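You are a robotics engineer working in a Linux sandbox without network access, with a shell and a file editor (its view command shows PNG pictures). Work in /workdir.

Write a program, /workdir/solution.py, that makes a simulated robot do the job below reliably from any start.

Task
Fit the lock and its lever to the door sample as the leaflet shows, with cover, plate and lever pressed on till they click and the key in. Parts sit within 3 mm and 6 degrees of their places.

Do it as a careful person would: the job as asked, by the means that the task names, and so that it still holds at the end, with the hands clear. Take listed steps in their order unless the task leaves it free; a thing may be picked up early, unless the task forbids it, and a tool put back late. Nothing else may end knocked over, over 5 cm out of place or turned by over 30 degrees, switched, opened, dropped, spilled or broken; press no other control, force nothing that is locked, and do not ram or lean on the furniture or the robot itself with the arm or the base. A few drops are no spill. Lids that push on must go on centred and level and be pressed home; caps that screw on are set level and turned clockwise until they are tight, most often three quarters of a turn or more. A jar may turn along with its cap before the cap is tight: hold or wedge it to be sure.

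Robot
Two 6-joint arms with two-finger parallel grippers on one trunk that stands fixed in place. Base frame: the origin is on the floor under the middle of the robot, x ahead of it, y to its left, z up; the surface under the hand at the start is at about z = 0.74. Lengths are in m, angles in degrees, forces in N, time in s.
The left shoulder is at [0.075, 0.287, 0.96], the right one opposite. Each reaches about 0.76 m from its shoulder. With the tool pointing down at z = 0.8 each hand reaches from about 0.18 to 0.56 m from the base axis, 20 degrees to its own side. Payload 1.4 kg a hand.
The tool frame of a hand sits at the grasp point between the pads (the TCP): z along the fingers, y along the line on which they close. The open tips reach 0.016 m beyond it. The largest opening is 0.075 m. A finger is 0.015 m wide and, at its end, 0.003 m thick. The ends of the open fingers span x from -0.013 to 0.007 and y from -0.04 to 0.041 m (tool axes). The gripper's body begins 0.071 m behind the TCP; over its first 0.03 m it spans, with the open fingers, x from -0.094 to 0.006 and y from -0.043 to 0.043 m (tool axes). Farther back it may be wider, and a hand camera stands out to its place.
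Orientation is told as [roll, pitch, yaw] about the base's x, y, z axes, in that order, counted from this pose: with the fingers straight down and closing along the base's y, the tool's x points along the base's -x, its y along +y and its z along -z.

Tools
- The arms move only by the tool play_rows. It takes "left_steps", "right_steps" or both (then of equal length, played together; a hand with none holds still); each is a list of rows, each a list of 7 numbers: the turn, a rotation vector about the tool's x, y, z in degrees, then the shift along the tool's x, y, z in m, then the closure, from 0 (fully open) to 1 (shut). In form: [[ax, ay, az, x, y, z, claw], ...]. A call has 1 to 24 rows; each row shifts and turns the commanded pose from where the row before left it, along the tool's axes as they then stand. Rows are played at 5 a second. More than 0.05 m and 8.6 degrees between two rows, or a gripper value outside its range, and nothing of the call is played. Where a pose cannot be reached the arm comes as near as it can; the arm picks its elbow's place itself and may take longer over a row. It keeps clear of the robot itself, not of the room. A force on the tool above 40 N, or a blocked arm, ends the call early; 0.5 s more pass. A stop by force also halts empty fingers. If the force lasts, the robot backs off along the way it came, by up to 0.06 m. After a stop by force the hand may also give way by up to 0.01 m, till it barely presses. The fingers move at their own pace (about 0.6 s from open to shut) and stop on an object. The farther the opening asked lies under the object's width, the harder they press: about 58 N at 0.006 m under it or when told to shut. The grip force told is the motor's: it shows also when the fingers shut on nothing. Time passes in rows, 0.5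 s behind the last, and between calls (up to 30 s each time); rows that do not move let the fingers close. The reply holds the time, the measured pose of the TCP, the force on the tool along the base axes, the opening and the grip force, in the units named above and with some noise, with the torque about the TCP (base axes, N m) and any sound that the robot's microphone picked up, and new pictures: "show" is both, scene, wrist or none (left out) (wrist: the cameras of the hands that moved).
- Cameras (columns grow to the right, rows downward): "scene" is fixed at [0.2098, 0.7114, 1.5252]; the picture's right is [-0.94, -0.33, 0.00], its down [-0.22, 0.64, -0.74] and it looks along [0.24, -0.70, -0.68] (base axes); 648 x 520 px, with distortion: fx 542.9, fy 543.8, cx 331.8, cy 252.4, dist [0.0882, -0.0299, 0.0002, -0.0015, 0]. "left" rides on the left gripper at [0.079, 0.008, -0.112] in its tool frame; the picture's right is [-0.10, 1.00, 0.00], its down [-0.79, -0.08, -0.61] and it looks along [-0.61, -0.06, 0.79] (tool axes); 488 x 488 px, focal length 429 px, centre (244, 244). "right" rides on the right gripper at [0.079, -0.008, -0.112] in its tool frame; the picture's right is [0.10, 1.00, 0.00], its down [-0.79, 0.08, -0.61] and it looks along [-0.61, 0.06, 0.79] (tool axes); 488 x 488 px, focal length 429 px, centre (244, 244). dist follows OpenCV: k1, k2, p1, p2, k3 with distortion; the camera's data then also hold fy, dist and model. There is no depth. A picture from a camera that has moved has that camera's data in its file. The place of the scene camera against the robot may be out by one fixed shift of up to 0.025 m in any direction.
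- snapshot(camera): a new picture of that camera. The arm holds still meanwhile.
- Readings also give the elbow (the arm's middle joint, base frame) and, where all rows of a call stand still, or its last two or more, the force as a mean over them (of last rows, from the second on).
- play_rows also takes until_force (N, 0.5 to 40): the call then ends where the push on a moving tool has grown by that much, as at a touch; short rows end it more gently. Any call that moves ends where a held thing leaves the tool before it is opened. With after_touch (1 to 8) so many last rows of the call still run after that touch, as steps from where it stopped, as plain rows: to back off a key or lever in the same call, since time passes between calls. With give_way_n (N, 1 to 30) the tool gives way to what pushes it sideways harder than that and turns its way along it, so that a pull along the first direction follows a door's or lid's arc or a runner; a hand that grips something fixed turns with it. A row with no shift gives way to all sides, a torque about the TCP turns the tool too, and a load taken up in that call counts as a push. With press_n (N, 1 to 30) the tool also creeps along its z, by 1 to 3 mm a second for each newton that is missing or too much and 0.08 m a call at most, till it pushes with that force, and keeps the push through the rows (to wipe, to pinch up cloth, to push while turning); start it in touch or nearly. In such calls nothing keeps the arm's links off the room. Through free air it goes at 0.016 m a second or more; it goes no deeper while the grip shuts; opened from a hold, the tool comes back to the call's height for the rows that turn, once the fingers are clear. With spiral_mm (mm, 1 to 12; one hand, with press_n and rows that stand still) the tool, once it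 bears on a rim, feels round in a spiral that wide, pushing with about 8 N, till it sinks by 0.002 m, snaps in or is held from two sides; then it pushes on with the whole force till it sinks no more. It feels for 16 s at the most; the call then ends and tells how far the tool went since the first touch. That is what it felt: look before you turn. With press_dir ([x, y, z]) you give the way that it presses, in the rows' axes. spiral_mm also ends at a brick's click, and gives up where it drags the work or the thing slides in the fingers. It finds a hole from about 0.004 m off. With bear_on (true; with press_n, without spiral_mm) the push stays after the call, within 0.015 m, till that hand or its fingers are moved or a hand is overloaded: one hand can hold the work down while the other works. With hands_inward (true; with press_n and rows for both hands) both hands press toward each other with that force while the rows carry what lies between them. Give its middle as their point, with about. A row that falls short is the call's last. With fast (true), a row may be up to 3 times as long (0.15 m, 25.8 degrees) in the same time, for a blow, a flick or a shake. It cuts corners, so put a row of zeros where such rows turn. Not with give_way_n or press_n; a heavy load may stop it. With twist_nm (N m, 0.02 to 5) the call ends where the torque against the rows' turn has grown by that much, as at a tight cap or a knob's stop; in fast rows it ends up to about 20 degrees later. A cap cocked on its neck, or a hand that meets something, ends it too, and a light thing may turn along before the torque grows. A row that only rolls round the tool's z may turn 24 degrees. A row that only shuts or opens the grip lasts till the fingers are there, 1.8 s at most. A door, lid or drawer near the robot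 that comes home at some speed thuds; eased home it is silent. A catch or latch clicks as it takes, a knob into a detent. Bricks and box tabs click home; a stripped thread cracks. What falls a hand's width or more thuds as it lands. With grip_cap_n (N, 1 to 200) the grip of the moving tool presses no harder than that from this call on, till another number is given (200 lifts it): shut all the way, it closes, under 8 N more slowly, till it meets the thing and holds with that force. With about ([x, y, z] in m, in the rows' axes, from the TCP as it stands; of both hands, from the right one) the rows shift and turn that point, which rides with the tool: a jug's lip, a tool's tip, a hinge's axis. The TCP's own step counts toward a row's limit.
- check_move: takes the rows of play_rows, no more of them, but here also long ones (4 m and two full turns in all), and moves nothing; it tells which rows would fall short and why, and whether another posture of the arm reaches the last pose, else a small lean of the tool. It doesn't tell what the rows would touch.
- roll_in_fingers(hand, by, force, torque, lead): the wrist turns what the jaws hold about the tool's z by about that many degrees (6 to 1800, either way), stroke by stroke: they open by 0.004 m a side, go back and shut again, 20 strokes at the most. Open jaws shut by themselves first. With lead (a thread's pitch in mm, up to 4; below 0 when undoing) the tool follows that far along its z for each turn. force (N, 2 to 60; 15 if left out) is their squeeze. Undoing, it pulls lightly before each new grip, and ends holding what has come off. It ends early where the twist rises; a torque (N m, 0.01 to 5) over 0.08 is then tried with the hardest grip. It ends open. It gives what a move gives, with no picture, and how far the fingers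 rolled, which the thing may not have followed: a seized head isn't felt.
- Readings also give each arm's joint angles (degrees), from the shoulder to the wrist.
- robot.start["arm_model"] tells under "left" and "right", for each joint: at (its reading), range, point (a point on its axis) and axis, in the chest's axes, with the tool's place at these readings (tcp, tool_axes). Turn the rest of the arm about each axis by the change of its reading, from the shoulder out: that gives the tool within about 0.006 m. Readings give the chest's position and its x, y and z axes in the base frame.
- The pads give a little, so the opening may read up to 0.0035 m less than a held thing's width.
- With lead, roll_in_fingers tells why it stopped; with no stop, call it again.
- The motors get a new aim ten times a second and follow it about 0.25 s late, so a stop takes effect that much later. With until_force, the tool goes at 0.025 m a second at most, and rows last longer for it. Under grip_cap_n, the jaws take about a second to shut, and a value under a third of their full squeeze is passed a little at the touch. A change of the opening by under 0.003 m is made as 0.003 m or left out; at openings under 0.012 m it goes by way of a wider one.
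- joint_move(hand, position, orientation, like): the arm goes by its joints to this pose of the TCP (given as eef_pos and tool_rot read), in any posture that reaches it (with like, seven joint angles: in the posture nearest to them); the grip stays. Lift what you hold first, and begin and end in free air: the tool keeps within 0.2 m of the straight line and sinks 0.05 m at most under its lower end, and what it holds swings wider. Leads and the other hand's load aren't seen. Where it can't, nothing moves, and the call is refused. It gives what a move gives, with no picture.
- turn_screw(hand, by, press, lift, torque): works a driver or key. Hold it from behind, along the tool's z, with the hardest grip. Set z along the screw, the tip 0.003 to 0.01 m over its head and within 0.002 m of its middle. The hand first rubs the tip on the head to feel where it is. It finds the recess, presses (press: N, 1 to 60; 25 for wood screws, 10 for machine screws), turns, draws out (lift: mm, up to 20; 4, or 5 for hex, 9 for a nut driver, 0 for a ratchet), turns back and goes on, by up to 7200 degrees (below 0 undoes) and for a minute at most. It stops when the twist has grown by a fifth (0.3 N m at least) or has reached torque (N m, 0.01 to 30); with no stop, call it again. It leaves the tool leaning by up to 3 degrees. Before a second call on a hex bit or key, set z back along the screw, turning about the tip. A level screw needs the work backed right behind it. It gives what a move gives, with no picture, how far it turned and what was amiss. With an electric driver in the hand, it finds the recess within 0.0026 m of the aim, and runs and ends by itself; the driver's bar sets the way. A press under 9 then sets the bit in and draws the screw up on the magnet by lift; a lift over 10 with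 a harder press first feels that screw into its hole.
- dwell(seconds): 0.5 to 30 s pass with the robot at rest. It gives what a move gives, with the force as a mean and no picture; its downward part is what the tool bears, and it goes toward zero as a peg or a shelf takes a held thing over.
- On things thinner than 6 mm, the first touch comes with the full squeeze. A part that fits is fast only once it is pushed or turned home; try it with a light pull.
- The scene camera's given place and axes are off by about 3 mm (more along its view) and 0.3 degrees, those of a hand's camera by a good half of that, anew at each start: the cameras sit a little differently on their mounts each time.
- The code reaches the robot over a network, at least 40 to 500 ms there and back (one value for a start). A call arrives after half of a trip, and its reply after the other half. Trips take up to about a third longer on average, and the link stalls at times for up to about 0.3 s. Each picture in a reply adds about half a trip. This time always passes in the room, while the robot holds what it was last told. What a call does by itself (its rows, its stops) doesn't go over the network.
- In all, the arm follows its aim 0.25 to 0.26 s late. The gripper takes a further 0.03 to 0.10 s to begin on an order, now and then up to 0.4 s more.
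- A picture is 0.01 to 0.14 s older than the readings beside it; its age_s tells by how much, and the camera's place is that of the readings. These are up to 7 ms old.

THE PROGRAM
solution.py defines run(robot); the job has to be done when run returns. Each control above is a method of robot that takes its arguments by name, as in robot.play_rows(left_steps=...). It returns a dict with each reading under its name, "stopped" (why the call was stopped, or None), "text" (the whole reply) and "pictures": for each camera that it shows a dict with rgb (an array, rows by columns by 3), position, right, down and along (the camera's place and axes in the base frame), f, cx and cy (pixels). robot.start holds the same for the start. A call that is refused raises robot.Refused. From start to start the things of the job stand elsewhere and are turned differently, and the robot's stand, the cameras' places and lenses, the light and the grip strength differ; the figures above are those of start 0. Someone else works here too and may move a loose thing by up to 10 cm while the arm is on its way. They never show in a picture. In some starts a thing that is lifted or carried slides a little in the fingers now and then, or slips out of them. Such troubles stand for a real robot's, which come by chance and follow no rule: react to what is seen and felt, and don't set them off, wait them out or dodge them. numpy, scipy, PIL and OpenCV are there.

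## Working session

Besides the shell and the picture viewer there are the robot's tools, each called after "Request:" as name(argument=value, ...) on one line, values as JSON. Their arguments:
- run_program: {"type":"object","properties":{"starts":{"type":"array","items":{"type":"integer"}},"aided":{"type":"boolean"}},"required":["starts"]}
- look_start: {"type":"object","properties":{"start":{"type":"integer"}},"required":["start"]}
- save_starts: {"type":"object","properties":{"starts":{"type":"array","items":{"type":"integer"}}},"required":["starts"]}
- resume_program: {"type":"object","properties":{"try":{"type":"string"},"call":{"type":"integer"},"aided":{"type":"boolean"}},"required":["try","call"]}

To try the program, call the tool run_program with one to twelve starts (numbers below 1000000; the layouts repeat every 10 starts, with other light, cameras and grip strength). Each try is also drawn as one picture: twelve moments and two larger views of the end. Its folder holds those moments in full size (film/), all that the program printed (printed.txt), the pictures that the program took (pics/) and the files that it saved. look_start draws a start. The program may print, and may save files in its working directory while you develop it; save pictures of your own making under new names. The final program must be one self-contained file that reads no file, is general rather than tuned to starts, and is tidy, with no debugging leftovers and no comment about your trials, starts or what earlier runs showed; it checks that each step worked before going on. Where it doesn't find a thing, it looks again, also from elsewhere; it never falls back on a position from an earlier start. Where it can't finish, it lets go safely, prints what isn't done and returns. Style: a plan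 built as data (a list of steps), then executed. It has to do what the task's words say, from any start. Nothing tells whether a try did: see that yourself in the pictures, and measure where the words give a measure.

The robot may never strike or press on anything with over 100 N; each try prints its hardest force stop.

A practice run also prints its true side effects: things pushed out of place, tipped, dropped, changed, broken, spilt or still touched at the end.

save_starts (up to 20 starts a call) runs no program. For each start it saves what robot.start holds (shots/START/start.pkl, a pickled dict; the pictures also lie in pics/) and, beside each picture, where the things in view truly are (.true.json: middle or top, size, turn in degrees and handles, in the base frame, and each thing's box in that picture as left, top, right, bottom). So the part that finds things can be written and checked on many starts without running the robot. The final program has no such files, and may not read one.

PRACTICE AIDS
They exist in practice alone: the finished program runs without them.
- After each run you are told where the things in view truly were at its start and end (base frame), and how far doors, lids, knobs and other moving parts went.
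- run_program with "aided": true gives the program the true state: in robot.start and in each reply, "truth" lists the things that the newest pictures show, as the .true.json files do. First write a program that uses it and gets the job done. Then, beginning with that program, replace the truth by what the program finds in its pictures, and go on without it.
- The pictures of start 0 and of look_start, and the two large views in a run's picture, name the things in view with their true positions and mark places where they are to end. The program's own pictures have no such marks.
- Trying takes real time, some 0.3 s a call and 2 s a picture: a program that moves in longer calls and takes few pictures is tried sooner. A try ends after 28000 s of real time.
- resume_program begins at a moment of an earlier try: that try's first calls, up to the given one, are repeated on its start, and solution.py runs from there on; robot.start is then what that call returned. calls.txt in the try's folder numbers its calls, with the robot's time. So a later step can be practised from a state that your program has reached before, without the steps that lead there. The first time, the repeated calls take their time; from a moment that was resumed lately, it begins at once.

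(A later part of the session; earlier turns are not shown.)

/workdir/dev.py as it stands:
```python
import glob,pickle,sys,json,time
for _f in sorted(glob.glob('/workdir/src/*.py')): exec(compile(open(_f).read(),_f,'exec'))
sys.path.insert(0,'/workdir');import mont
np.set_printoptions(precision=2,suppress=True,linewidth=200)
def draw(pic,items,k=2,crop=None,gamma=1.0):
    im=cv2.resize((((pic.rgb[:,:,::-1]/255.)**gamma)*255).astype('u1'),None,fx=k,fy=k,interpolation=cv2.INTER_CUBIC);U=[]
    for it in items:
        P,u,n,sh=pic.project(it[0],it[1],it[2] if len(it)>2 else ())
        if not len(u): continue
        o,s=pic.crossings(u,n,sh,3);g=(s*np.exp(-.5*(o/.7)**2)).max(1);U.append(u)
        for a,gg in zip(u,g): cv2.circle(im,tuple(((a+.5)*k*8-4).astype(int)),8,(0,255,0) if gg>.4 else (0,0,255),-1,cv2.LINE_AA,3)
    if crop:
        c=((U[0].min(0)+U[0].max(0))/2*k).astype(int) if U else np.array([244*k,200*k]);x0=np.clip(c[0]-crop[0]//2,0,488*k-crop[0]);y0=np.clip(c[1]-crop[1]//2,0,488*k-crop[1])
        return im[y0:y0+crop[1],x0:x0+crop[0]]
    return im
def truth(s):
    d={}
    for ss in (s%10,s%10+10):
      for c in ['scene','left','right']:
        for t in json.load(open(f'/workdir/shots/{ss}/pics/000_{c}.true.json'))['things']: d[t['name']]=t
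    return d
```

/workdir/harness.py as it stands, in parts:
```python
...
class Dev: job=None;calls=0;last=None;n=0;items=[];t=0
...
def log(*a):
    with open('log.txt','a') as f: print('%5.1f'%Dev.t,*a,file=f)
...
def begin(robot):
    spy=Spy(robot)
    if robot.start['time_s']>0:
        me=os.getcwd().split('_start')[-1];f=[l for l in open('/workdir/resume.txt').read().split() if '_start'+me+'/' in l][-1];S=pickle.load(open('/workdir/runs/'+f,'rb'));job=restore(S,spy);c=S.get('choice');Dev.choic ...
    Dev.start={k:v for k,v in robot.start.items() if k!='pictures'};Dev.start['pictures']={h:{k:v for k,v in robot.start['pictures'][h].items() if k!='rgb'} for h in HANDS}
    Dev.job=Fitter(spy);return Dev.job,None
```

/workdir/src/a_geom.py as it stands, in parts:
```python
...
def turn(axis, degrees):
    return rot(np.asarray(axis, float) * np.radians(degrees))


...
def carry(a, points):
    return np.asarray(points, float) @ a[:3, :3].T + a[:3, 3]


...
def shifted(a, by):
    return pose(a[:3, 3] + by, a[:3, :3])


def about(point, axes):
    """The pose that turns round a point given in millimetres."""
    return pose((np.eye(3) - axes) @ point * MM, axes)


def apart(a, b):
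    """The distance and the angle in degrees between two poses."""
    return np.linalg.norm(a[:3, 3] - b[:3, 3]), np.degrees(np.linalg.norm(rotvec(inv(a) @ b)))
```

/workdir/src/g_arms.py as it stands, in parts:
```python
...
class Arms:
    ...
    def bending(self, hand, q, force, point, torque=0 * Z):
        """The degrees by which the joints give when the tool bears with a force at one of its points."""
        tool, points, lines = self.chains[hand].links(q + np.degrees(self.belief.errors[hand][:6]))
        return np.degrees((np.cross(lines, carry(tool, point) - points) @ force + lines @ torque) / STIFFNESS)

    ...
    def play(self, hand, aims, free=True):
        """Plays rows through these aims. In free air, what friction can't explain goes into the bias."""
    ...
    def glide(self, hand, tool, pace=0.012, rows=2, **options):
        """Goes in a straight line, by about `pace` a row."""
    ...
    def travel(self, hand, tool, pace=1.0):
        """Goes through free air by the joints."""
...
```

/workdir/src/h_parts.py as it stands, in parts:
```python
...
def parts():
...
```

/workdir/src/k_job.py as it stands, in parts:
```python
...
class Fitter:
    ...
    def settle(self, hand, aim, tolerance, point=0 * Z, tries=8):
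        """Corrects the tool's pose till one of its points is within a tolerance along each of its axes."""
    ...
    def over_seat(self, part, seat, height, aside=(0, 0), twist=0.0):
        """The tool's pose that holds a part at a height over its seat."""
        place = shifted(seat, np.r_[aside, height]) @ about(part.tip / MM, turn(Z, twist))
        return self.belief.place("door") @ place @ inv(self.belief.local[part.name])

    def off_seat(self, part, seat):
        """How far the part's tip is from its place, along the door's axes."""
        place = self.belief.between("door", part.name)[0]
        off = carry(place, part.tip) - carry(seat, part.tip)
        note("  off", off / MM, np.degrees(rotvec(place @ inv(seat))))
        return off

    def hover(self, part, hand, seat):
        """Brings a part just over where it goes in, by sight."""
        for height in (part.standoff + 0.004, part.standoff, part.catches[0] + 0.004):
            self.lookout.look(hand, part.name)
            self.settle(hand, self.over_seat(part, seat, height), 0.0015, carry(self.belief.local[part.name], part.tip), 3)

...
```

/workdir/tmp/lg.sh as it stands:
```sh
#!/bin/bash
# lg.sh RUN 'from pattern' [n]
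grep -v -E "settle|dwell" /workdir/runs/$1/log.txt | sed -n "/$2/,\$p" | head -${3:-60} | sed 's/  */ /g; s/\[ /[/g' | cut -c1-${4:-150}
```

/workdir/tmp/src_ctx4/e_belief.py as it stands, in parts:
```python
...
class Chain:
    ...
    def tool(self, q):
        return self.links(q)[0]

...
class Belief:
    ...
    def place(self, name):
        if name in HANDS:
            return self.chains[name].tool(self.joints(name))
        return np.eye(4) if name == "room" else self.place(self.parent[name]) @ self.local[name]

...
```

Request:
resume_program(try="030_start37", call=235)

```text
start 37: the program ran to its end; ended at 628 s after 159 calls; force stops 0; side effects: dl plate is still touched; picture: runs/035_start37/film.png
truly, at the start (base frame, m): mortise lock middle [0.597, 0.229, 0.771], turned -115.0 degrees; lock cylinder middle [0.347, -0.343, 0.774], turned -41.0 degrees; square spindle middle [0.46, -0.303, 0.791], turned -93.0 degrees; handle rose middle [0.529, -0.322, 0.769], turned -93.0 degrees; door key middle [0.453, -0.438, 0.772], turned -93.0 degrees; rose cover middle [0.411, -0.081, 0.745], turned 86.0 degrees; keyhole plate middle [0.449, 0.173, 0.744], turned -23.0 degrees; door lever middle [0.57, -0.444, 0.798], turned -93.0 degrees; fittings holder middle [0.496, -0.38, 0.768], turned -93.0 degrees; lock rest middle [0.605, 0.225, 0.752], turned -115.0 degrees
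truly, at the end (base frame, m): mortise lock middle [0.509, -0.105, 0.786], turned -90.0 degrees; lock cylinder middle [0.53, -0.156, 0.786], turned -90.0 degrees; square spindle middle [0.53, -0.075, 0.798], turned -90.0 degrees; door key middle [0.453, -0.438, 0.772], turned -93.0 degrees; rose cover middle [0.53, -0.075, 0.812], turned 87.0 degrees; keyhole plate middle [0.527, -0.155, 0.827], turned -89.0 degrees; door lever middle [0.57, -0.444, 0.798], turned -93.0 degrees; fittings holder middle [0.496, -0.38, 0.768], turned -93.0 degrees; door lock leaflet middle [0.775, -0.213, 0.873], turned -96.0 degrees; drain grate middle [0.431, 0.435, 0.76], turned -90.0 degrees; grate rest middle [0.431, 0.435, 0.749], turned -90.0 degrees; drain frame middle [0.435, 0.565, 0.76], turned -90.0 degrees; dip tube middle [0.535, 0.432, 0.761], turned -90.0 degrees; lock rest middle [0.605, 0.225, 0.752], turned -115.0 degrees; trap cup middle [0.542, 0.515, 0.772], turned -90.0 degrees
```

```bash
cd /workdir; grep -v "settle\|pic" runs/035_start37/log.txt | sed 's/  */ /g; s/\[ /[/g' | cut -c1-260
```

```text
420.8 0 7 OK err [0. 1.2] [0.7 3. 12.1 -7.1] [-0.1 -2.6 8.8 -7.6] [-0.2 -2.8 3. -1. ] [0.6 -0.5 1.3 -0. ]
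433.6 1 12 OK err [0. 1.2] [-0. 3.2 11.2 -12.1] [-0.5 -2.3 8.3 -12.7] [1. -2. 2.3 -0.4] [1.1 -1. 1.7 -0.2]
446.7 2 7 OK err [-0.9 1.2] [0.9 2.3 13. -6.9] [0.5 -2.4 10.8 -7.5] [0.7 -2.9 5.2 -0.8] [2. -1.6 3.4 -0. ]
460.4 3 12 OK err [-0.9 1.2] [0.9 3.9 12.7 -11.5] [0.5 -2.1 10.7 -12. ] [0.7 -2.9 6.2 -0.6] [0.5 -2.1 4.9 -0.1]
463.4 [-0. -0. -0. -0.01 -0. -0.01]
472.9 4 7 OK err [-0.5 -0.2] [0.6 4. 13.5 -6.6] [2.2 -1.2 13.3 -6.9] [1.1 -1.6 8.4 -0.1] [1.7 -1. 3.7 0.6]
486.9 5 12 OK err [-0.5 -0.2] [0.7 3.9 11.3 -11.8] [0.5 -1. 9.5 -11.9] [0.9 -1.5 4.5 -0.3] [2.2 0.3 2.1 0.7]
501.5 6 7 OK err [0.9 -0.2] [0.6 2.7 11.6 -6.9] [-0.2 -1.4 8.5 -7.2] [0.7 -0.6 2.4 0.1] [1.1 -0.8 2. 0.2]
515.3 7 12 OK err [0.9 -0.2] [0.3 2.9 11.5 -12. ] [-0.8 -1.1 8.3 -12.4] [0.7 -0.7 2. -0.3] [0.7 0.3 1.6 0.2]
518.4 [-0. -0. -0. -0.01 0.01 -0.01]
529.1 8 7 OK err [0.1 -1.2] [-0.3 2.2 9.8 -7.1] [0.5 -0.1 7.5 -7.1] [1.4 0.5 2.3 -0.2] [1.6 1. 1.9 0.2]
541.9 9 12 OK err [0.1 -1.2] [0.4 3. 11.2 -12.1] [0.2 -0.4 8.5 -12.3] [1.6 0.4 3.2 0. ] [1.6 0. 2. 0.1]
556.1 10 7 OK err [0.7 0.1] [-0.1 1.9 13. -6.9] [-0.5 -1.3 10.7 -7.4] [-0.1 -1.7 7.1 -0.3] [1.1 -0.6 4. 0.2]
569.7 11 12 OK err [0.7 0.1] [-0.7 3.4 11.7 -11.7] [-0.6 -1.3 8.8 -12.1] [0.9 -0.9 2.9 -0.2] [0.4 -0.4 1.6 0.2]
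572.8 [-0. -0. -0. -0.01 0.02 -0.01]
582.7 12 7 NO err [-0.4 0.7] [0.4 3.1 13.5 -7. ] [2.1 -2.5 13.6 -7.8] [1.9 -2.8 13.3 -0.9] [2. -2.5 13.5 -0.6]
596.9 13 12 OK err [-0.4 0.7] [1.1 3.2 11.9 -11.8] [0.9 -2.2 9. -12.1] [2.4 -1.9 3.2 -0.3] [2.3 -1.1 2. 0. ]
610.0 14 7 OK err [-0.5 -0.1] [1.7 4.1 12.3 -6.7] [1.5 -1.6 10.4 -7.1] [1.9 -2.1 6.2 -0.1] [1.1 -1. 4.9 0.2]
624.8 15 12 OK err [-0.5 -0.1] [1.7 4. 12.6 -11.7] [1.3 -1.1 9.9 -12.4] [1.4 -1.7 3.5 -0.4] [2.1 0.1 1.6 0.2]
627.9 [-0. -0. -0. -0.01 0.03 -0.01]
```

```bash
cd /workdir
cat runs/031_start39/log.txt | grep -v "pic \|settle" | sed 's/  */ /g; s/\[ /[/g' | cut -c1-420 | tail -32; grep -h "blocked" runs/0*/log.txt | cut -c1-600 | tail -3; sed -n '310,338p' runs/030_start39/log.txt | sed 's/np.float64//g;s/  */ /g; s/\[ /[/g'| cut -c1-140
```

```text
right_elbow: [0.236, -0.1861, 1.1439]
chest position: [0.0001, -0.0001, 0.96]
chest axes: [[1.0, 0.0, 0.0001], [0.0, 1.0, 0.0], [-0.0001, 0.0, 1.0]]
stops so far: 4
567.4 CALL 286 play_rows {'press_n': 1} F [-0.9, -0.9, 1.8] 
567.4 time_s: 567.4
left_eef_pos: [0.2308, 0.3657, 1.0222]
left_tool_rot: [0.1, -2.4, 20.9]
left_force: [0.6, 0.3, -0.2]
left_mean force: [0.06, -0.06, 0.01]
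left_moment: [0.02, 0.0, 0.02]
left_gripper_width: 0.0013
left_gripper_force: 0.2
left_joint angles: [-21.0, -11.2, 0.0, 104.6, 84.2, 90.1, -0.1]
left_elbow: [0.031, 0.2888, 1.2191]
right_eef_pos: [0.5287, -0.0203, 0.8663]
right_tool_rot: [6.6, -32.8, -7.9]
right_force: [-0.9, -0.9, 1.8]
right_mean force: [-0.94, -0.48, 2.44]
right_moment: [-0.02, -0.09, 0.01]
right_gripper_width: 0.0182
right_gripper_force: 58.0
right_joint angles: [32.9, 45.8, 0.0, 69.7, 34.5, 105.3, 34.7]
right_elbow: [0.236, -0.1861, 1.1439]
right joints allow a turn about the tool's z of: [80.0, -160.0]
chest position: [0.0001, -0.0001, 0.96]
chest axes: [[1.0, 0.0, 0.0001], [0.0, 1.0, 0.0], [-0.0001, 0.0, 1.0]]
stops so far: 4 [-0.9, -0.9, 1.8]
567.4 off [4.7 0. -1.8] [0.3 -2. 0.3]
570.8 CALL 287 play_rows {'press_n': 1} F [0.2, 1.0, 2.7] 
570.8 [0.2, 1.0, 2.7]
570.8 off [4.7 0.1 -1.7] [0.3 -2. 0.3]
545.2 PRESS 23 [0.03 5.03] [-0.1 -2.9  0.5 -2.6 -0.8 -0.2] [-1.2, -0.8, 1.9] stopped in row 3 (right hand): the arm was blocked; the commanded pose is now the measured one
562.0 CALL 284 play_rows {'press_n': 30} F [-1.1, 0.0, 4.3] stopped in row 8 (right hand): the arm was blocked; the commanded pose is now the measured one
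562.0 PN 30 stopped in row 8 (right hand): the arm was blocked; the commanded pose is now the measured one [-1.1, 0.0, 4.3]
513.1 settle [-0.6 -0.3 -2.4] [0.3 0.4 -0.2]
515.4 settle [1.4 1.6 1.4] [-0.4 0. 0.1]
516.9 settle [0.8 0.9 -0.9] [-0.3 0.2 0.2]
518.9 off [0.8 0.5 29.4] [0.2 -0.2 -0.2]
520.6 off [-1.7 -1.5 21.5] [-0.4 0.5 -0.1]
523.2 off [-1.5 -0.5 9.3] [-0.1 0. 0.1]
525.4 off [-1.4 -0.4 8.4] [-0.1 -0.2 0.2]
527.0 off [-1.3 -1. 7.6] [-0.1 0. 0.1]
528.6 off [-1.1 -1.1 6.6] [-0.1 0.3 -0. ]
530.5 off [-0.9 -1. 6.7] [0. 0. -0.]
532.1 off [-0.7 -0.7 6. ] [-0. 0.3 -0.2]
532.1 off [-0.7 -0.7 6. ] [-0. 0.3 -0.2]
533.9 press 5 ((0.007289103098847979), (1.2352418582188125))
533.9 off [0.5 0.5 4. ] [0.3 -0.2 0. ]
535.6 press 9 ((0.03552259815666161), (5.771235405100947))
535.6 off [1.3 1.5 4.6] [0.5 -0.3 0.3]
537.5 press 13 ((0.057039952929654365), (9.851057728595585))
537.5 off [0.4 1.7 3. ] [0.5 -0.3 0.2]
539.2 press 17 ((0.08403598968721389), (14.65177673837026))
539.2 off [1.1 2.5 3.4] [0.8 -0.6 0.1]
541.0 press 21 ((0.10872566197520031), (19.599109203489686))
541.0 off [1.9 2.9 3.5] [1.1 -1.1 0.1]
543.3 CALL 275 play_rows {} F [0.4, 0.7, 1.9] heard: snap | stopped in row 4 (right hand): the arm was blocked; the commanded pose is now th
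543.3 press 25 ((0.028007826639749007), (4.890118302119473))
549.2 pic 66 r door 0.67/96 s9 [-1.7 0.9 -2. 0.1 0.2 0. ]
549.2 pic 66 r lever 0.70/98 s17 [-0.4 -0.2 -11.5 -0. 0.1 -1.4]
549.2 off [-0.1 -0.1 -11.3] [0. 0.2 -1.4]
551.7 CALL 280 dwell {'seconds': 0.5} F [-1.0, -1.1, -0.2] 
551.7 CHECKPOINT 280 lever
```

```bash
cd /workdir && grep -E "PRESS|PN |CALL| off " runs/031_start39/log.txt | sed 's/  */ /g; s/\[ /[/g' | cut -c1-200 | sed -n '8,60p'; grep -E "right_joint angles|right_mean|right_force" runs/031_start39/log.txt | head -20
```

```text
525.5 off [-1.2 0. 8.3] [0.1 0. 0.1]
527.1 off [-1.5 -0.1 7.7] [0.1 0.1 0.1]
528.6 off [-0.9 -0.5 8.5] [0.1 -0.2 0.4]
530.2 off [-1.4 -0.6 7.9] [0.3 0.2 -0.8]
531.8 off [-1.8 -0.4 6. ] [0. 0.5 1.4]
531.8 off [-1.8 -0.4 6. ] [0. 0.5 1.4]
533.3 PRESS 5 [0.01 0.97] [-0.5 -0.8 1.6 -0.2 -1.1 -0.6] [-5.2, -4.4, 1.2] None
533.3 off [0.3 0.9 3.8] [0.5 0.3 0.4]
535.0 PRESS 10 [0.04 6.42] [-0.6 1.3 2.4 2.8 -0.3 -0.4] [3.9, 2.9, 10.2] None
535.0 off [1.5 1.6 4.2] [0.9 -0.3 0.2]
536.5 PRESS 15 [0.07 12.03] [-0.5 3.2 3.4 5.5 0.3 -0.4] [3.5, 1.3, 11.5] None
536.5 off [1. 2.1 3.7] [1. -0.1 0.3]
538.2 PRESS 18 [0.09 15.44] [-0.4 4.4 3.8 7.2 1. -0.1] [-1.9, -2.5, 14.9] None
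538.2 off [1.1 3. 3.2] [1. -0.4 0.1]
539.9 CALL 273 play_rows {} F [3.3, 1.2, 16.8] heard: snap
539.9 PRESS 20 [0.1 18.5] [-0.4 5.2 4.2 9.1 1.4 -0.3] [3.3, 1.2, 16.8] None
539.9 off [4.7 4.5 2.7] [1.2 -1.2 0.4]
541.5 PRESS 21 [0.11 19.49] [-0.4 5.7 3.7 10.2 1.8 -0.7] [3.2, 1.4, 18.4] None
541.5 off [4.7 2.9 0.7] [0.9 -1.4 0.5]
543.0 PRESS 22 [0.12 21.27] [-0.3 6.4 4. 10.9 2.2 -0.9] [0.3, -0.2, 20.1] None
543.0 off [6.5 4.4 2. ] [1. -2. 0.6]
545.2 CALL 276 play_rows {} F [-1.2, -0.8, 1.9] stopped in row 3 (right hand): the arm was blocked; the commanded pose is now the measured one
545.2 PRESS 23 [0.03 5.03] [-0.1 -2.9 0.5 -2.6 -0.8 -0.2] [-1.2, -0.8, 1.9] stopped in row 3 (right hand): the arm was blocked; the commanded pose is now the measured one
545.2 off [3.7 1.8 -1.2] [0.3 -1.3 0.5]
546.9 PRESS 5 [0.01 2.25] [0. -0.3 0.8 1.7 0.3 -0.9] [4.0, 1.4, 7.6] None
546.9 off [4.7 2.3 0.1] [0.3 -1.4 0.5]
548.5 PRESS 10 [0.04 7.36] [0.1 1.3 2.2 3.8 1.1 -0.8] [1.1, 0.4, 11.8] None
548.5 off [4.2 2.5 -0. ] [0.2 -1.2 0.5]
550.2 PRESS 15 [0.07 12.79] [0. 3.1 3.2 6.5 1.8 -0.9] [-3.5, -2.5, 14.2] None
550.2 off [5.1 2.4 0.3] [0.4 -1.4 0.6]
551.7 PRESS 18 [0.09 16.36] [0. 4.5 3.4 8.6 2.2 -0.9] [0.9, 0.1, 17.7] None
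554.2 CALL 281 play_rows {'press_n': 22} F [2.3, 2.4, 21.1] 
554.2 PN 22 stops so far: 3 [2.3, 2.4, 21.1]
554.2 off [4.5 1.9 -1.7] [0.4 -1.5 0.6]
556.8 CALL 282 play_rows {'press_n': 26} F [0.3, -0.4, 24.1] 
556.8 PN 26 stops so far: 3 [0.3, -0.4, 24.1]
556.8 off [4.8 2. -2.8] [0.5 -1.7 0.6]
559.3 CALL 283 play_rows {'press_n': 30} F [-1.9, -0.3, 27.2] 
559.3 PN 30 stops so far: 3 [-1.9, -0.3, 27.2]
559.3 off [4.4 1.1 -7.5] [0.4 -1.7 0.6]
562.0 CALL 284 play_rows {'press_n': 30} F [-1.1, 0.0, 4.3] stopped in row 8 (right hand): the arm was blocked; the commanded pose is now the measured one
562.0 PN 30 stopped in row 8 (right hand): the arm was blocked; the commanded pose is now the measured one [-1.1, 0.0, 4.3]
562.0 off [5.1 0.1 -1.6] [0.3 -2. 0.3]
564.0 CALL 285 dwell {'seconds': 1} F [-2.2, -1.8, 3.4] 
567.4 CALL 286 play_rows {'press_n': 1} F [-0.9, -0.9, 1.8] 
567.4 off [4.7 0. -1.8] [0.3 -2. 0.3]
570.8 CALL 287 play_rows {'press_n': 1} F [0.2, 1.0, 2.7] 
570.8 off [4.7 0.1 -1.7] [0.3 -2. 0.3]
right_force: [-2.2, -1.8, 3.4]
right_mean force: [-1.93, -1.19, 3.61]
right_joint angles: [32.9, 45.8, 0.0, 69.7, 34.5, 105.3, 34.7]
right_force: [-0.9, -0.9, 1.8]
right_mean force: [-0.94, -0.48, 2.44]
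right_joint angles: [32.9, 45.8, 0.0, 69.7, 34.5, 105.3, 34.7]
```

```bash
cd /workdir && cat > solution.py <<'E'
exec(open('/workdir/dev.py').read());exec(open('/workdir/harness.py').read())
def run(robot):
  job,tag=begin(robot);A=job.arms;B=job.belief;c=Dev.choice;hand=c.hand;part=job.parts['plate'];ch=A.chains[hand]
  part.tip=np.array((0,8.1,-8.9))*MM;seat=c.goal;th=12
  A.travel(hand,job.over_seat(part,c.goal,part.standoff+.012));job.hover(part,hand,c.goal)
  tip=carry(B.local['plate'],part.tip);mid=B.local['plate'][:3,3]
  def aim(h,dy,t): return B.place('door')@shifted(seat,(0,dy*MM,h))@about(part.tip/MM,turn(X,-t))@inv(B.local['plate'])
  A.glide(hand,aim(.021,2.5,th),.004);job.settle(hand,aim(.018,2.5,th),.0012,tip,3)
  off=lambda:job.off_seat(part,seat)[2]
  A.glide(hand,aim(.0105,2.5,th),.002,force=-1.2*Z,point=tip);h=off()
  A.glide(hand,aim(h-.001,0,th),rows=5,force=np.array((0,-2.5,-1.5)),point=tip);h=off()
  A.glide(hand,aim(h-.001,0,0),rows=5,force=np.array((0,-2,-2)),point=tip);h=off()
  A.glide(hand,aim(h-.002,0,0),rows=4,force=np.array((0,0,-2.5)),point=tip);h=off()
  def defl(a): return np.round(apart(ch.tool(a),ch.tool(B.q[hand])),3)
  for F in (6,12): A.glide(hand,aim(.001,0,0),rows=4,force=-F*Z,point=mid);log('static',F,defl(A.aim[hand]),A.reply[hand+'_force'])
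  for F,hold in ((16,0),(19,0),(22,0),(25,0),(28,0),(31,0),(22,1),(25,1),(28,1),(22,2),(25,2)):
    if not A.push[hand].any():
      A.glide(hand,aim(.001,0,0),rows=5,force=-12*Z,point=mid)
    base=A.aim[hand].copy();top=base+(1+FLEX)*A.bending(hand,B.q[hand],-(F-12)*Z,mid)
    r=A.play(hand,[top]*(1+hold)+[base],False);log('shove',F,hold,defl(top),r[hand+'_force'],r['stopped'],A.clicks);off()
E
```

```text
(no output)
```

Request:
resume_program(try="030_start37", call=235)

```text
start 37: the program ran to its end; ended at 441 s after 28 calls; force stops 0; side effects: dl plate is still touched; picture: runs/036_start37/film.png
truly, at the start (base frame, m): mortise lock middle [0.597, 0.229, 0.771], turned -115.0 degrees; lock cylinder middle [0.347, -0.343, 0.774], turned -41.0 degrees; square spindle middle [0.46, -0.303, 0.791], turned -93.0 degrees; handle rose middle [0.529, -0.322, 0.769], turned -93.0 degrees; door key middle [0.453, -0.438, 0.772], turned -93.0 degrees; rose cover middle [0.411, -0.081, 0.745], turned 86.0 degrees; keyhole plate middle [0.449, 0.173, 0.744], turned -23.0 degrees; door lever middle [0.57, -0.444, 0.798], turned -93.0 degrees; fittings holder middle [0.496, -0.38, 0.768], turned -93.0 degrees; lock rest middle [0.605, 0.225, 0.752], turned -115.0 degrees
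truly, at the end (base frame, m): mortise lock middle [0.509, -0.105, 0.786], turned -90.0 degrees; lock cylinder middle [0.53, -0.155, 0.786], turned -90.0 degrees; door key middle [0.453, -0.438, 0.772], turned -93.0 degrees; rose cover middle [0.53, -0.075, 0.812], turned 87.0 degrees; keyhole plate middle [0.53, -0.155, 0.812], turned -90.0 degrees; door lever middle [0.57, -0.444, 0.798], turned -93.0 degrees; fittings holder middle [0.496, -0.38, 0.768], turned -93.0 degrees; door lock leaflet middle [0.775, -0.213, 0.873], turned -96.0 degrees; drain grate middle [0.431, 0.435, 0.76], turned -90.0 degrees; grate rest middle [0.431, 0.435, 0.749], turned -90.0 degrees; drain frame middle [0.435, 0.565, 0.76], turned -90.0 degrees; dip tube middle [0.535, 0.432, 0.761], turned -90.0 degrees; lock rest middle [0.605, 0.225, 0.752], turned -115.0 degrees; trap cup middle [0.542, 0.515, 0.772], turned -90.0 degrees
```

```bash
cd /workdir; grep -v "settle\|pic" runs/036_start37/log.txt | sed 's/  */ /g; s/\[ /[/g' | cut -c1-200
```

```text
412.9 off [0.7 2.7 11.6] [-12. -0.4 0.1]
414.6 off [-0.2 -0.9 8.5] [-12.4 -0.1 -0.1]
416.8 off [0. -1.5 3.6] [-0.6 0.2 -0.2]
418.2 off [1.2 0.4 1.8] [0.1 -0.4 0.2]
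419.7 static 6 [0.04 6.55] [0.3, 0.9, 3.0]
421.1 static 12 [0.08 13.81] [1.3, 0.5, 10.7]
422.1 shove 16 0 [0.1 18.91] [1.0, -0.2, 9.2] None 1
422.1 off [1.4 1.1 2.8] [0.3 -0.3 0.1]
423.6 CALL 254 play_rows {} F [-0.1, -0.6, 10.6] heard: snap
423.6 shove 19 0 [0.12 23.15] [-0.1, -0.6, 10.6] None 2
423.6 off [2.1 1.3 1.4] [0.5 -0.7 0.1]
425.1 shove 22 0 [0.15 27.1 ] [0.7, -0.1, 9.1] None 2
425.1 off [2.3 1.5 1.7] [0.5 -0.7 0.1]
426.9 shove 25 0 [0.17 30.74] [1.2, -0.5, 10.2] None 2
426.9 off [2.2 1.7 1.6] [0.4 -0.4 0. ]
429.0 shove 28 0 [0.18 34.66] [2.4, 1.2, 10.8] None 2
429.0 off [2.4 1.8 1.4] [0.5 -0.6 0.1]
431.2 shove 31 0 [0.2 38.58] [0.9, 0.7, 9.2] None 2
431.2 off [2.1 1.7 1.2] [0.5 -0.6 0. ]
432.8 shove 22 1 [0.14 26.77] [-0.7, -0.3, 10.5] None 2
432.8 off [1.9 1.7 1.1] [0.4 -0.4 0.1]
434.9 shove 25 1 [0.16 30.59] [-0.1, -0.4, 7.9] None 2
434.9 off [1.9 1.6 1. ] [0.5 -0.4 0.1]
436.9 shove 28 1 [0.18 34.53] [1.3, 0.7, 9.5] None 2
436.9 off [1.9 1.6 1. ] [0.5 -0.4 0. ]
438.8 shove 22 2 [0.14 26.99] [-0.2, 0.7, 11.5] None 2
438.8 off [2.1 1.7 1. ] [0.6 -0.6 0. ]
441.0 shove 25 2 [0.17 30.79] [1.9, 1.2, 10.7] None 2
441.0 off [2.6 1.8 1.4] [0.6 -0.5 -0. ]
```

```bash
cd /workdir
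sed -n '/CHECKPOINT 1[89][0-9] cover/,/CHECKPOINT 235/p' runs/030_start37/log.txt | grep -v "settle\|door\|holder" | sed 's/  */ /g; s/\[ /[/g' | cut -c1-330; grep -l -i "left the tool\|slipped" runs/*/log.txt runs/*/printed.txt; for r in 029_start33 030_start38; do echo $r; grep -E "MISSING|SETBACK|CHECK" runs/$r/log.txt | cut -c1-100; done
```

```text
316.0 CHECKPOINT 192 cover
316.0 TAKE plate right 14.499712153538457 [6.2 -1.7 -7.7] 0.054
320.6 pic 47 r plate 0.79/25 s1 [-0.3 -1.1 0.2 -0.1 0. -0.1]
320.6 MISSING the plate is not where it was
333.1 pic 48 l plate 0.84/162/0.92 s-1 NEW
333.1 TAKE plate right 14.488569409003606 [6.2 -1.7 -7.7] 0.054
345.3 pic 49 r plate 0.81/54/0.89 s2 [-0.7 -0. 1.1 0. -0.2 -0.3]
347.3 pic 50 r plate 0.63/166/0.81 s4 [0.2 -0.4 -0.2 0.3 -0.3 -0.1]
352.1 pic 51 r plate 0.71/166/0.75 s1 [0.5 0.2 -0.2 -0. -0. -0.1]
355.0 closed 52.4 54.0
356.6 weight 0.6110749554188261
356.6 pic 52 r plate 0.71/146 s1 [1.4 0.1 0.4 -0.2 -0.1 -0.5]
356.6 in hand [1.2 -0.1 -0.3 -0.3 0. -0.3]
358.1 CALL 214 dwell {'seconds': 0.5} F [0.8, 0.5, -0.5] 
358.1 CHECKPOINT 214 held plate
360.8 CALL 215 play_rows {} F [-0.9, -1.7, 0.9] heard: thud | stopped in row 8 (right hand): the held thing left the tool; the commanded pose is now the measured one
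360.8 MISSING the plate slipped out of the fingers
372.1 pic 53 l plate 0.86/167/0.92 s-1 NEW
372.1 TAKE plate right 14.04387097573224 [6.2 -1.7 -7.7] 0.054
384.9 pic 54 r plate 0.83/69/0.87 s5 [-0.7 -0.3 -0.5 0. -0.3 -0. ]
386.7 pic 55 r plate 0.62/166/0.75 s5 [0.2 -0.7 0.6 0.3 -0.3 -0.1]
391.0 pic 56 r plate 0.68/166/0.77 s1 [1. -0.1 0.3 -0. -0. -0.2]
393.1 closed 52.4 54.0
394.7 weight 0.4260778067603277
394.7 pic 57 r plate 0.70/152 s0 [1. 0.1 -0.3 0.1 0.2 -0.6]
394.7 in hand [-1.6 -0.1 -0.5 -0.5 -0.5 -0.4]
396.2 CALL 235 dwell {'seconds': 0.5} F [0.4, 0.4, -1.0] 
396.2 CHECKPOINT 235 held plate
runs/017_start27/log.txt
runs/030_start37/log.txt
runs/017_start27/printed.txt
029_start33
 78.6 CHECKPOINT 23 survey
176.9 SETBACK the lock does not go home
030_start38
 81.5 CHECKPOINT 22 survey
157.9 CHECKPOINT 59 held lock
203.4 CHECKPOINT 84 lock
212.5 MISSING the cylinder is not where it was
243.5 MISSING the cylinder is not where it was
274.6 MISSING the cylinder is not where it was
312.5 MISSING the cylinder is not where it was
343.4 MISSING the cylinder is not where it was
380.4 MISSING the cylinder is not where it was
417.6 MISSING the cylinder is not where it was
433.4 SETBACK the cylinder could not be fetched
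```

```bash
cd /workdir && for r in 030_start37 030_start39; do echo $r; grep -E " off |CHECK" runs/$r/log.txt | sed 's/  */ /g; s/\[ /[/g' | awk '/CHECK/{printf "| %s %s\n",$4,$5;next}{gsub(/\]/,"",$5); printf "%s,%s,%s ",$3,$4,$5}' | tr -d '[' | grep -v "held\|plate\|survey" | cut -c1-420; done; tmp/lg.sh 029_start33 "held lock" 45 120 | tail -32
```

```text
030_start37
| lock 
-0.2,-0.2,51.8 -0.6,-0.2,35.2 -0.6,-0.4,19.8 -0.9,-0.5,2.4 -0.6,-0.6,0.2 -0.6,-0.6,0.2 0.3,0.,-0.9 | cylinder 
1.3,0.3,52.6 -4.9,-3.,46.1 -2.8,-2.1,42.1 -0.9,-0.,24.8 -1.4,-0.9,8. -1.5,-0.8,0.1 -1.5,-0.8,0.1 0.1,0.2,-1.1 | spindle 
0.7,0.4,37.7 -2.9,-2.4,31.1 -2.1,-1.7,12.2 -1.9,-1.5,11. -1.5,-0.6,10.7 0.,0.3,10.7 0.,-0.4,8.7 0.2,-0.5,1.2 0.2,-0.5,1.2 0.3,0.,0.3 | rose 
-0.6,0.3,29.3 -3.2,-1.2,22. -1.2,0.4,8.7 -0.2,0.6,3.7 -0.2,0.6,3.7 0.5,1.,2.7 0.8,1.4,3. 0.4,2.,3.3 -0.,-0.,0.7 | cover 
0.1,0.2,28.9 -6.2,-3.1,23.3 -7.,-2.8,2.7 -7.,-2.8,2.7 -8.9,-4.2,-3.6 -9.9,-7.2,-14.5 -10.1,-8.6,-15.3 -10.1,-8.4,-15.2 -12.,-9.3,-16.3 0.1,0.1,30. -6.4,-3.6,22.2 -8.1,-3.3,0.9 -8.1,-3.3,0.9 -19.2,-10.8,-19.1 -19.7,-13.,-20.4 -23.6,-11.4,-22.6 -27.4,-12.6,-24.3 -29.3,-13.4,-27. -0.7,-0.1,26.5 -6.2,-2.2,4.8 -6.2,-2.2,4.8 -13.2,-6.8,-9.8 -25.7,-13.5,-24. -27.8,-13.3,-25.2 -27.3,-11.3,-25.1 -29.8,-13.2,-29.6 
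030_start39
| lock 
-1.3,-0.5,48.3 -0.7,0.,36.4 -1.2,0.4,17.9 -1.1,0.5,-0.9 -1.1,0.5,-0.9 0.1,0.1,-0.8 | cylinder 
-1.5,-2.6,50.3 -2.,-2.9,41.1 -0.5,-1.3,23.6 -1.1,-1.5,7.6 -1.1,-1.4,-0.4 -1.1,-1.4,-0.4 -0.,-0.2,-1.4 | spindle 
-0.6,0.3,36.9 -2.2,-0.6,30.5 -3.2,-1.8,11.8 -2.1,-1.1,10.7 -0.1,-0.1,9.4 0.2,-0.1,0.7 0.2,-0.1,0.7 0.3,-0.1,0.2 | rose 
-0.3,-0.9,29. -2.2,-2.5,21.6 -0.8,-0.8,3.6 -0.8,-0.8,3.6 -0.2,0.3,2.3 0.4,1.2,2.9 0.9,2.4,3.2 0.2,1.7,3.4 0.,0.7,2. 0.2,-0.1,0.9 | cover 
0.8,0.5,29.4 -1.7,-1.5,21.5 -1.5,-0.5,9.3 -1.4,-0.4,8.4 -1.3,-1.,7.6 -1.1,-1.1,6.6 -0.9,-1.,6.7 -0.7,-0.7,6. -0.7,-0.7,6. 0.5,0.5,4. 1.3,1.5,4.6 0.4,1.7,3. 1.1,2.5,3.4 1.9,2.9,3.5 -0.1,-0.1,-11.3 | lever 
1.,-1.1,27.8 -0.2,-2.4,5.4 -0.,-2.2,-0.4 -0.,-2.2,-0.4 0.1,-0.1,1.6 | key 
```

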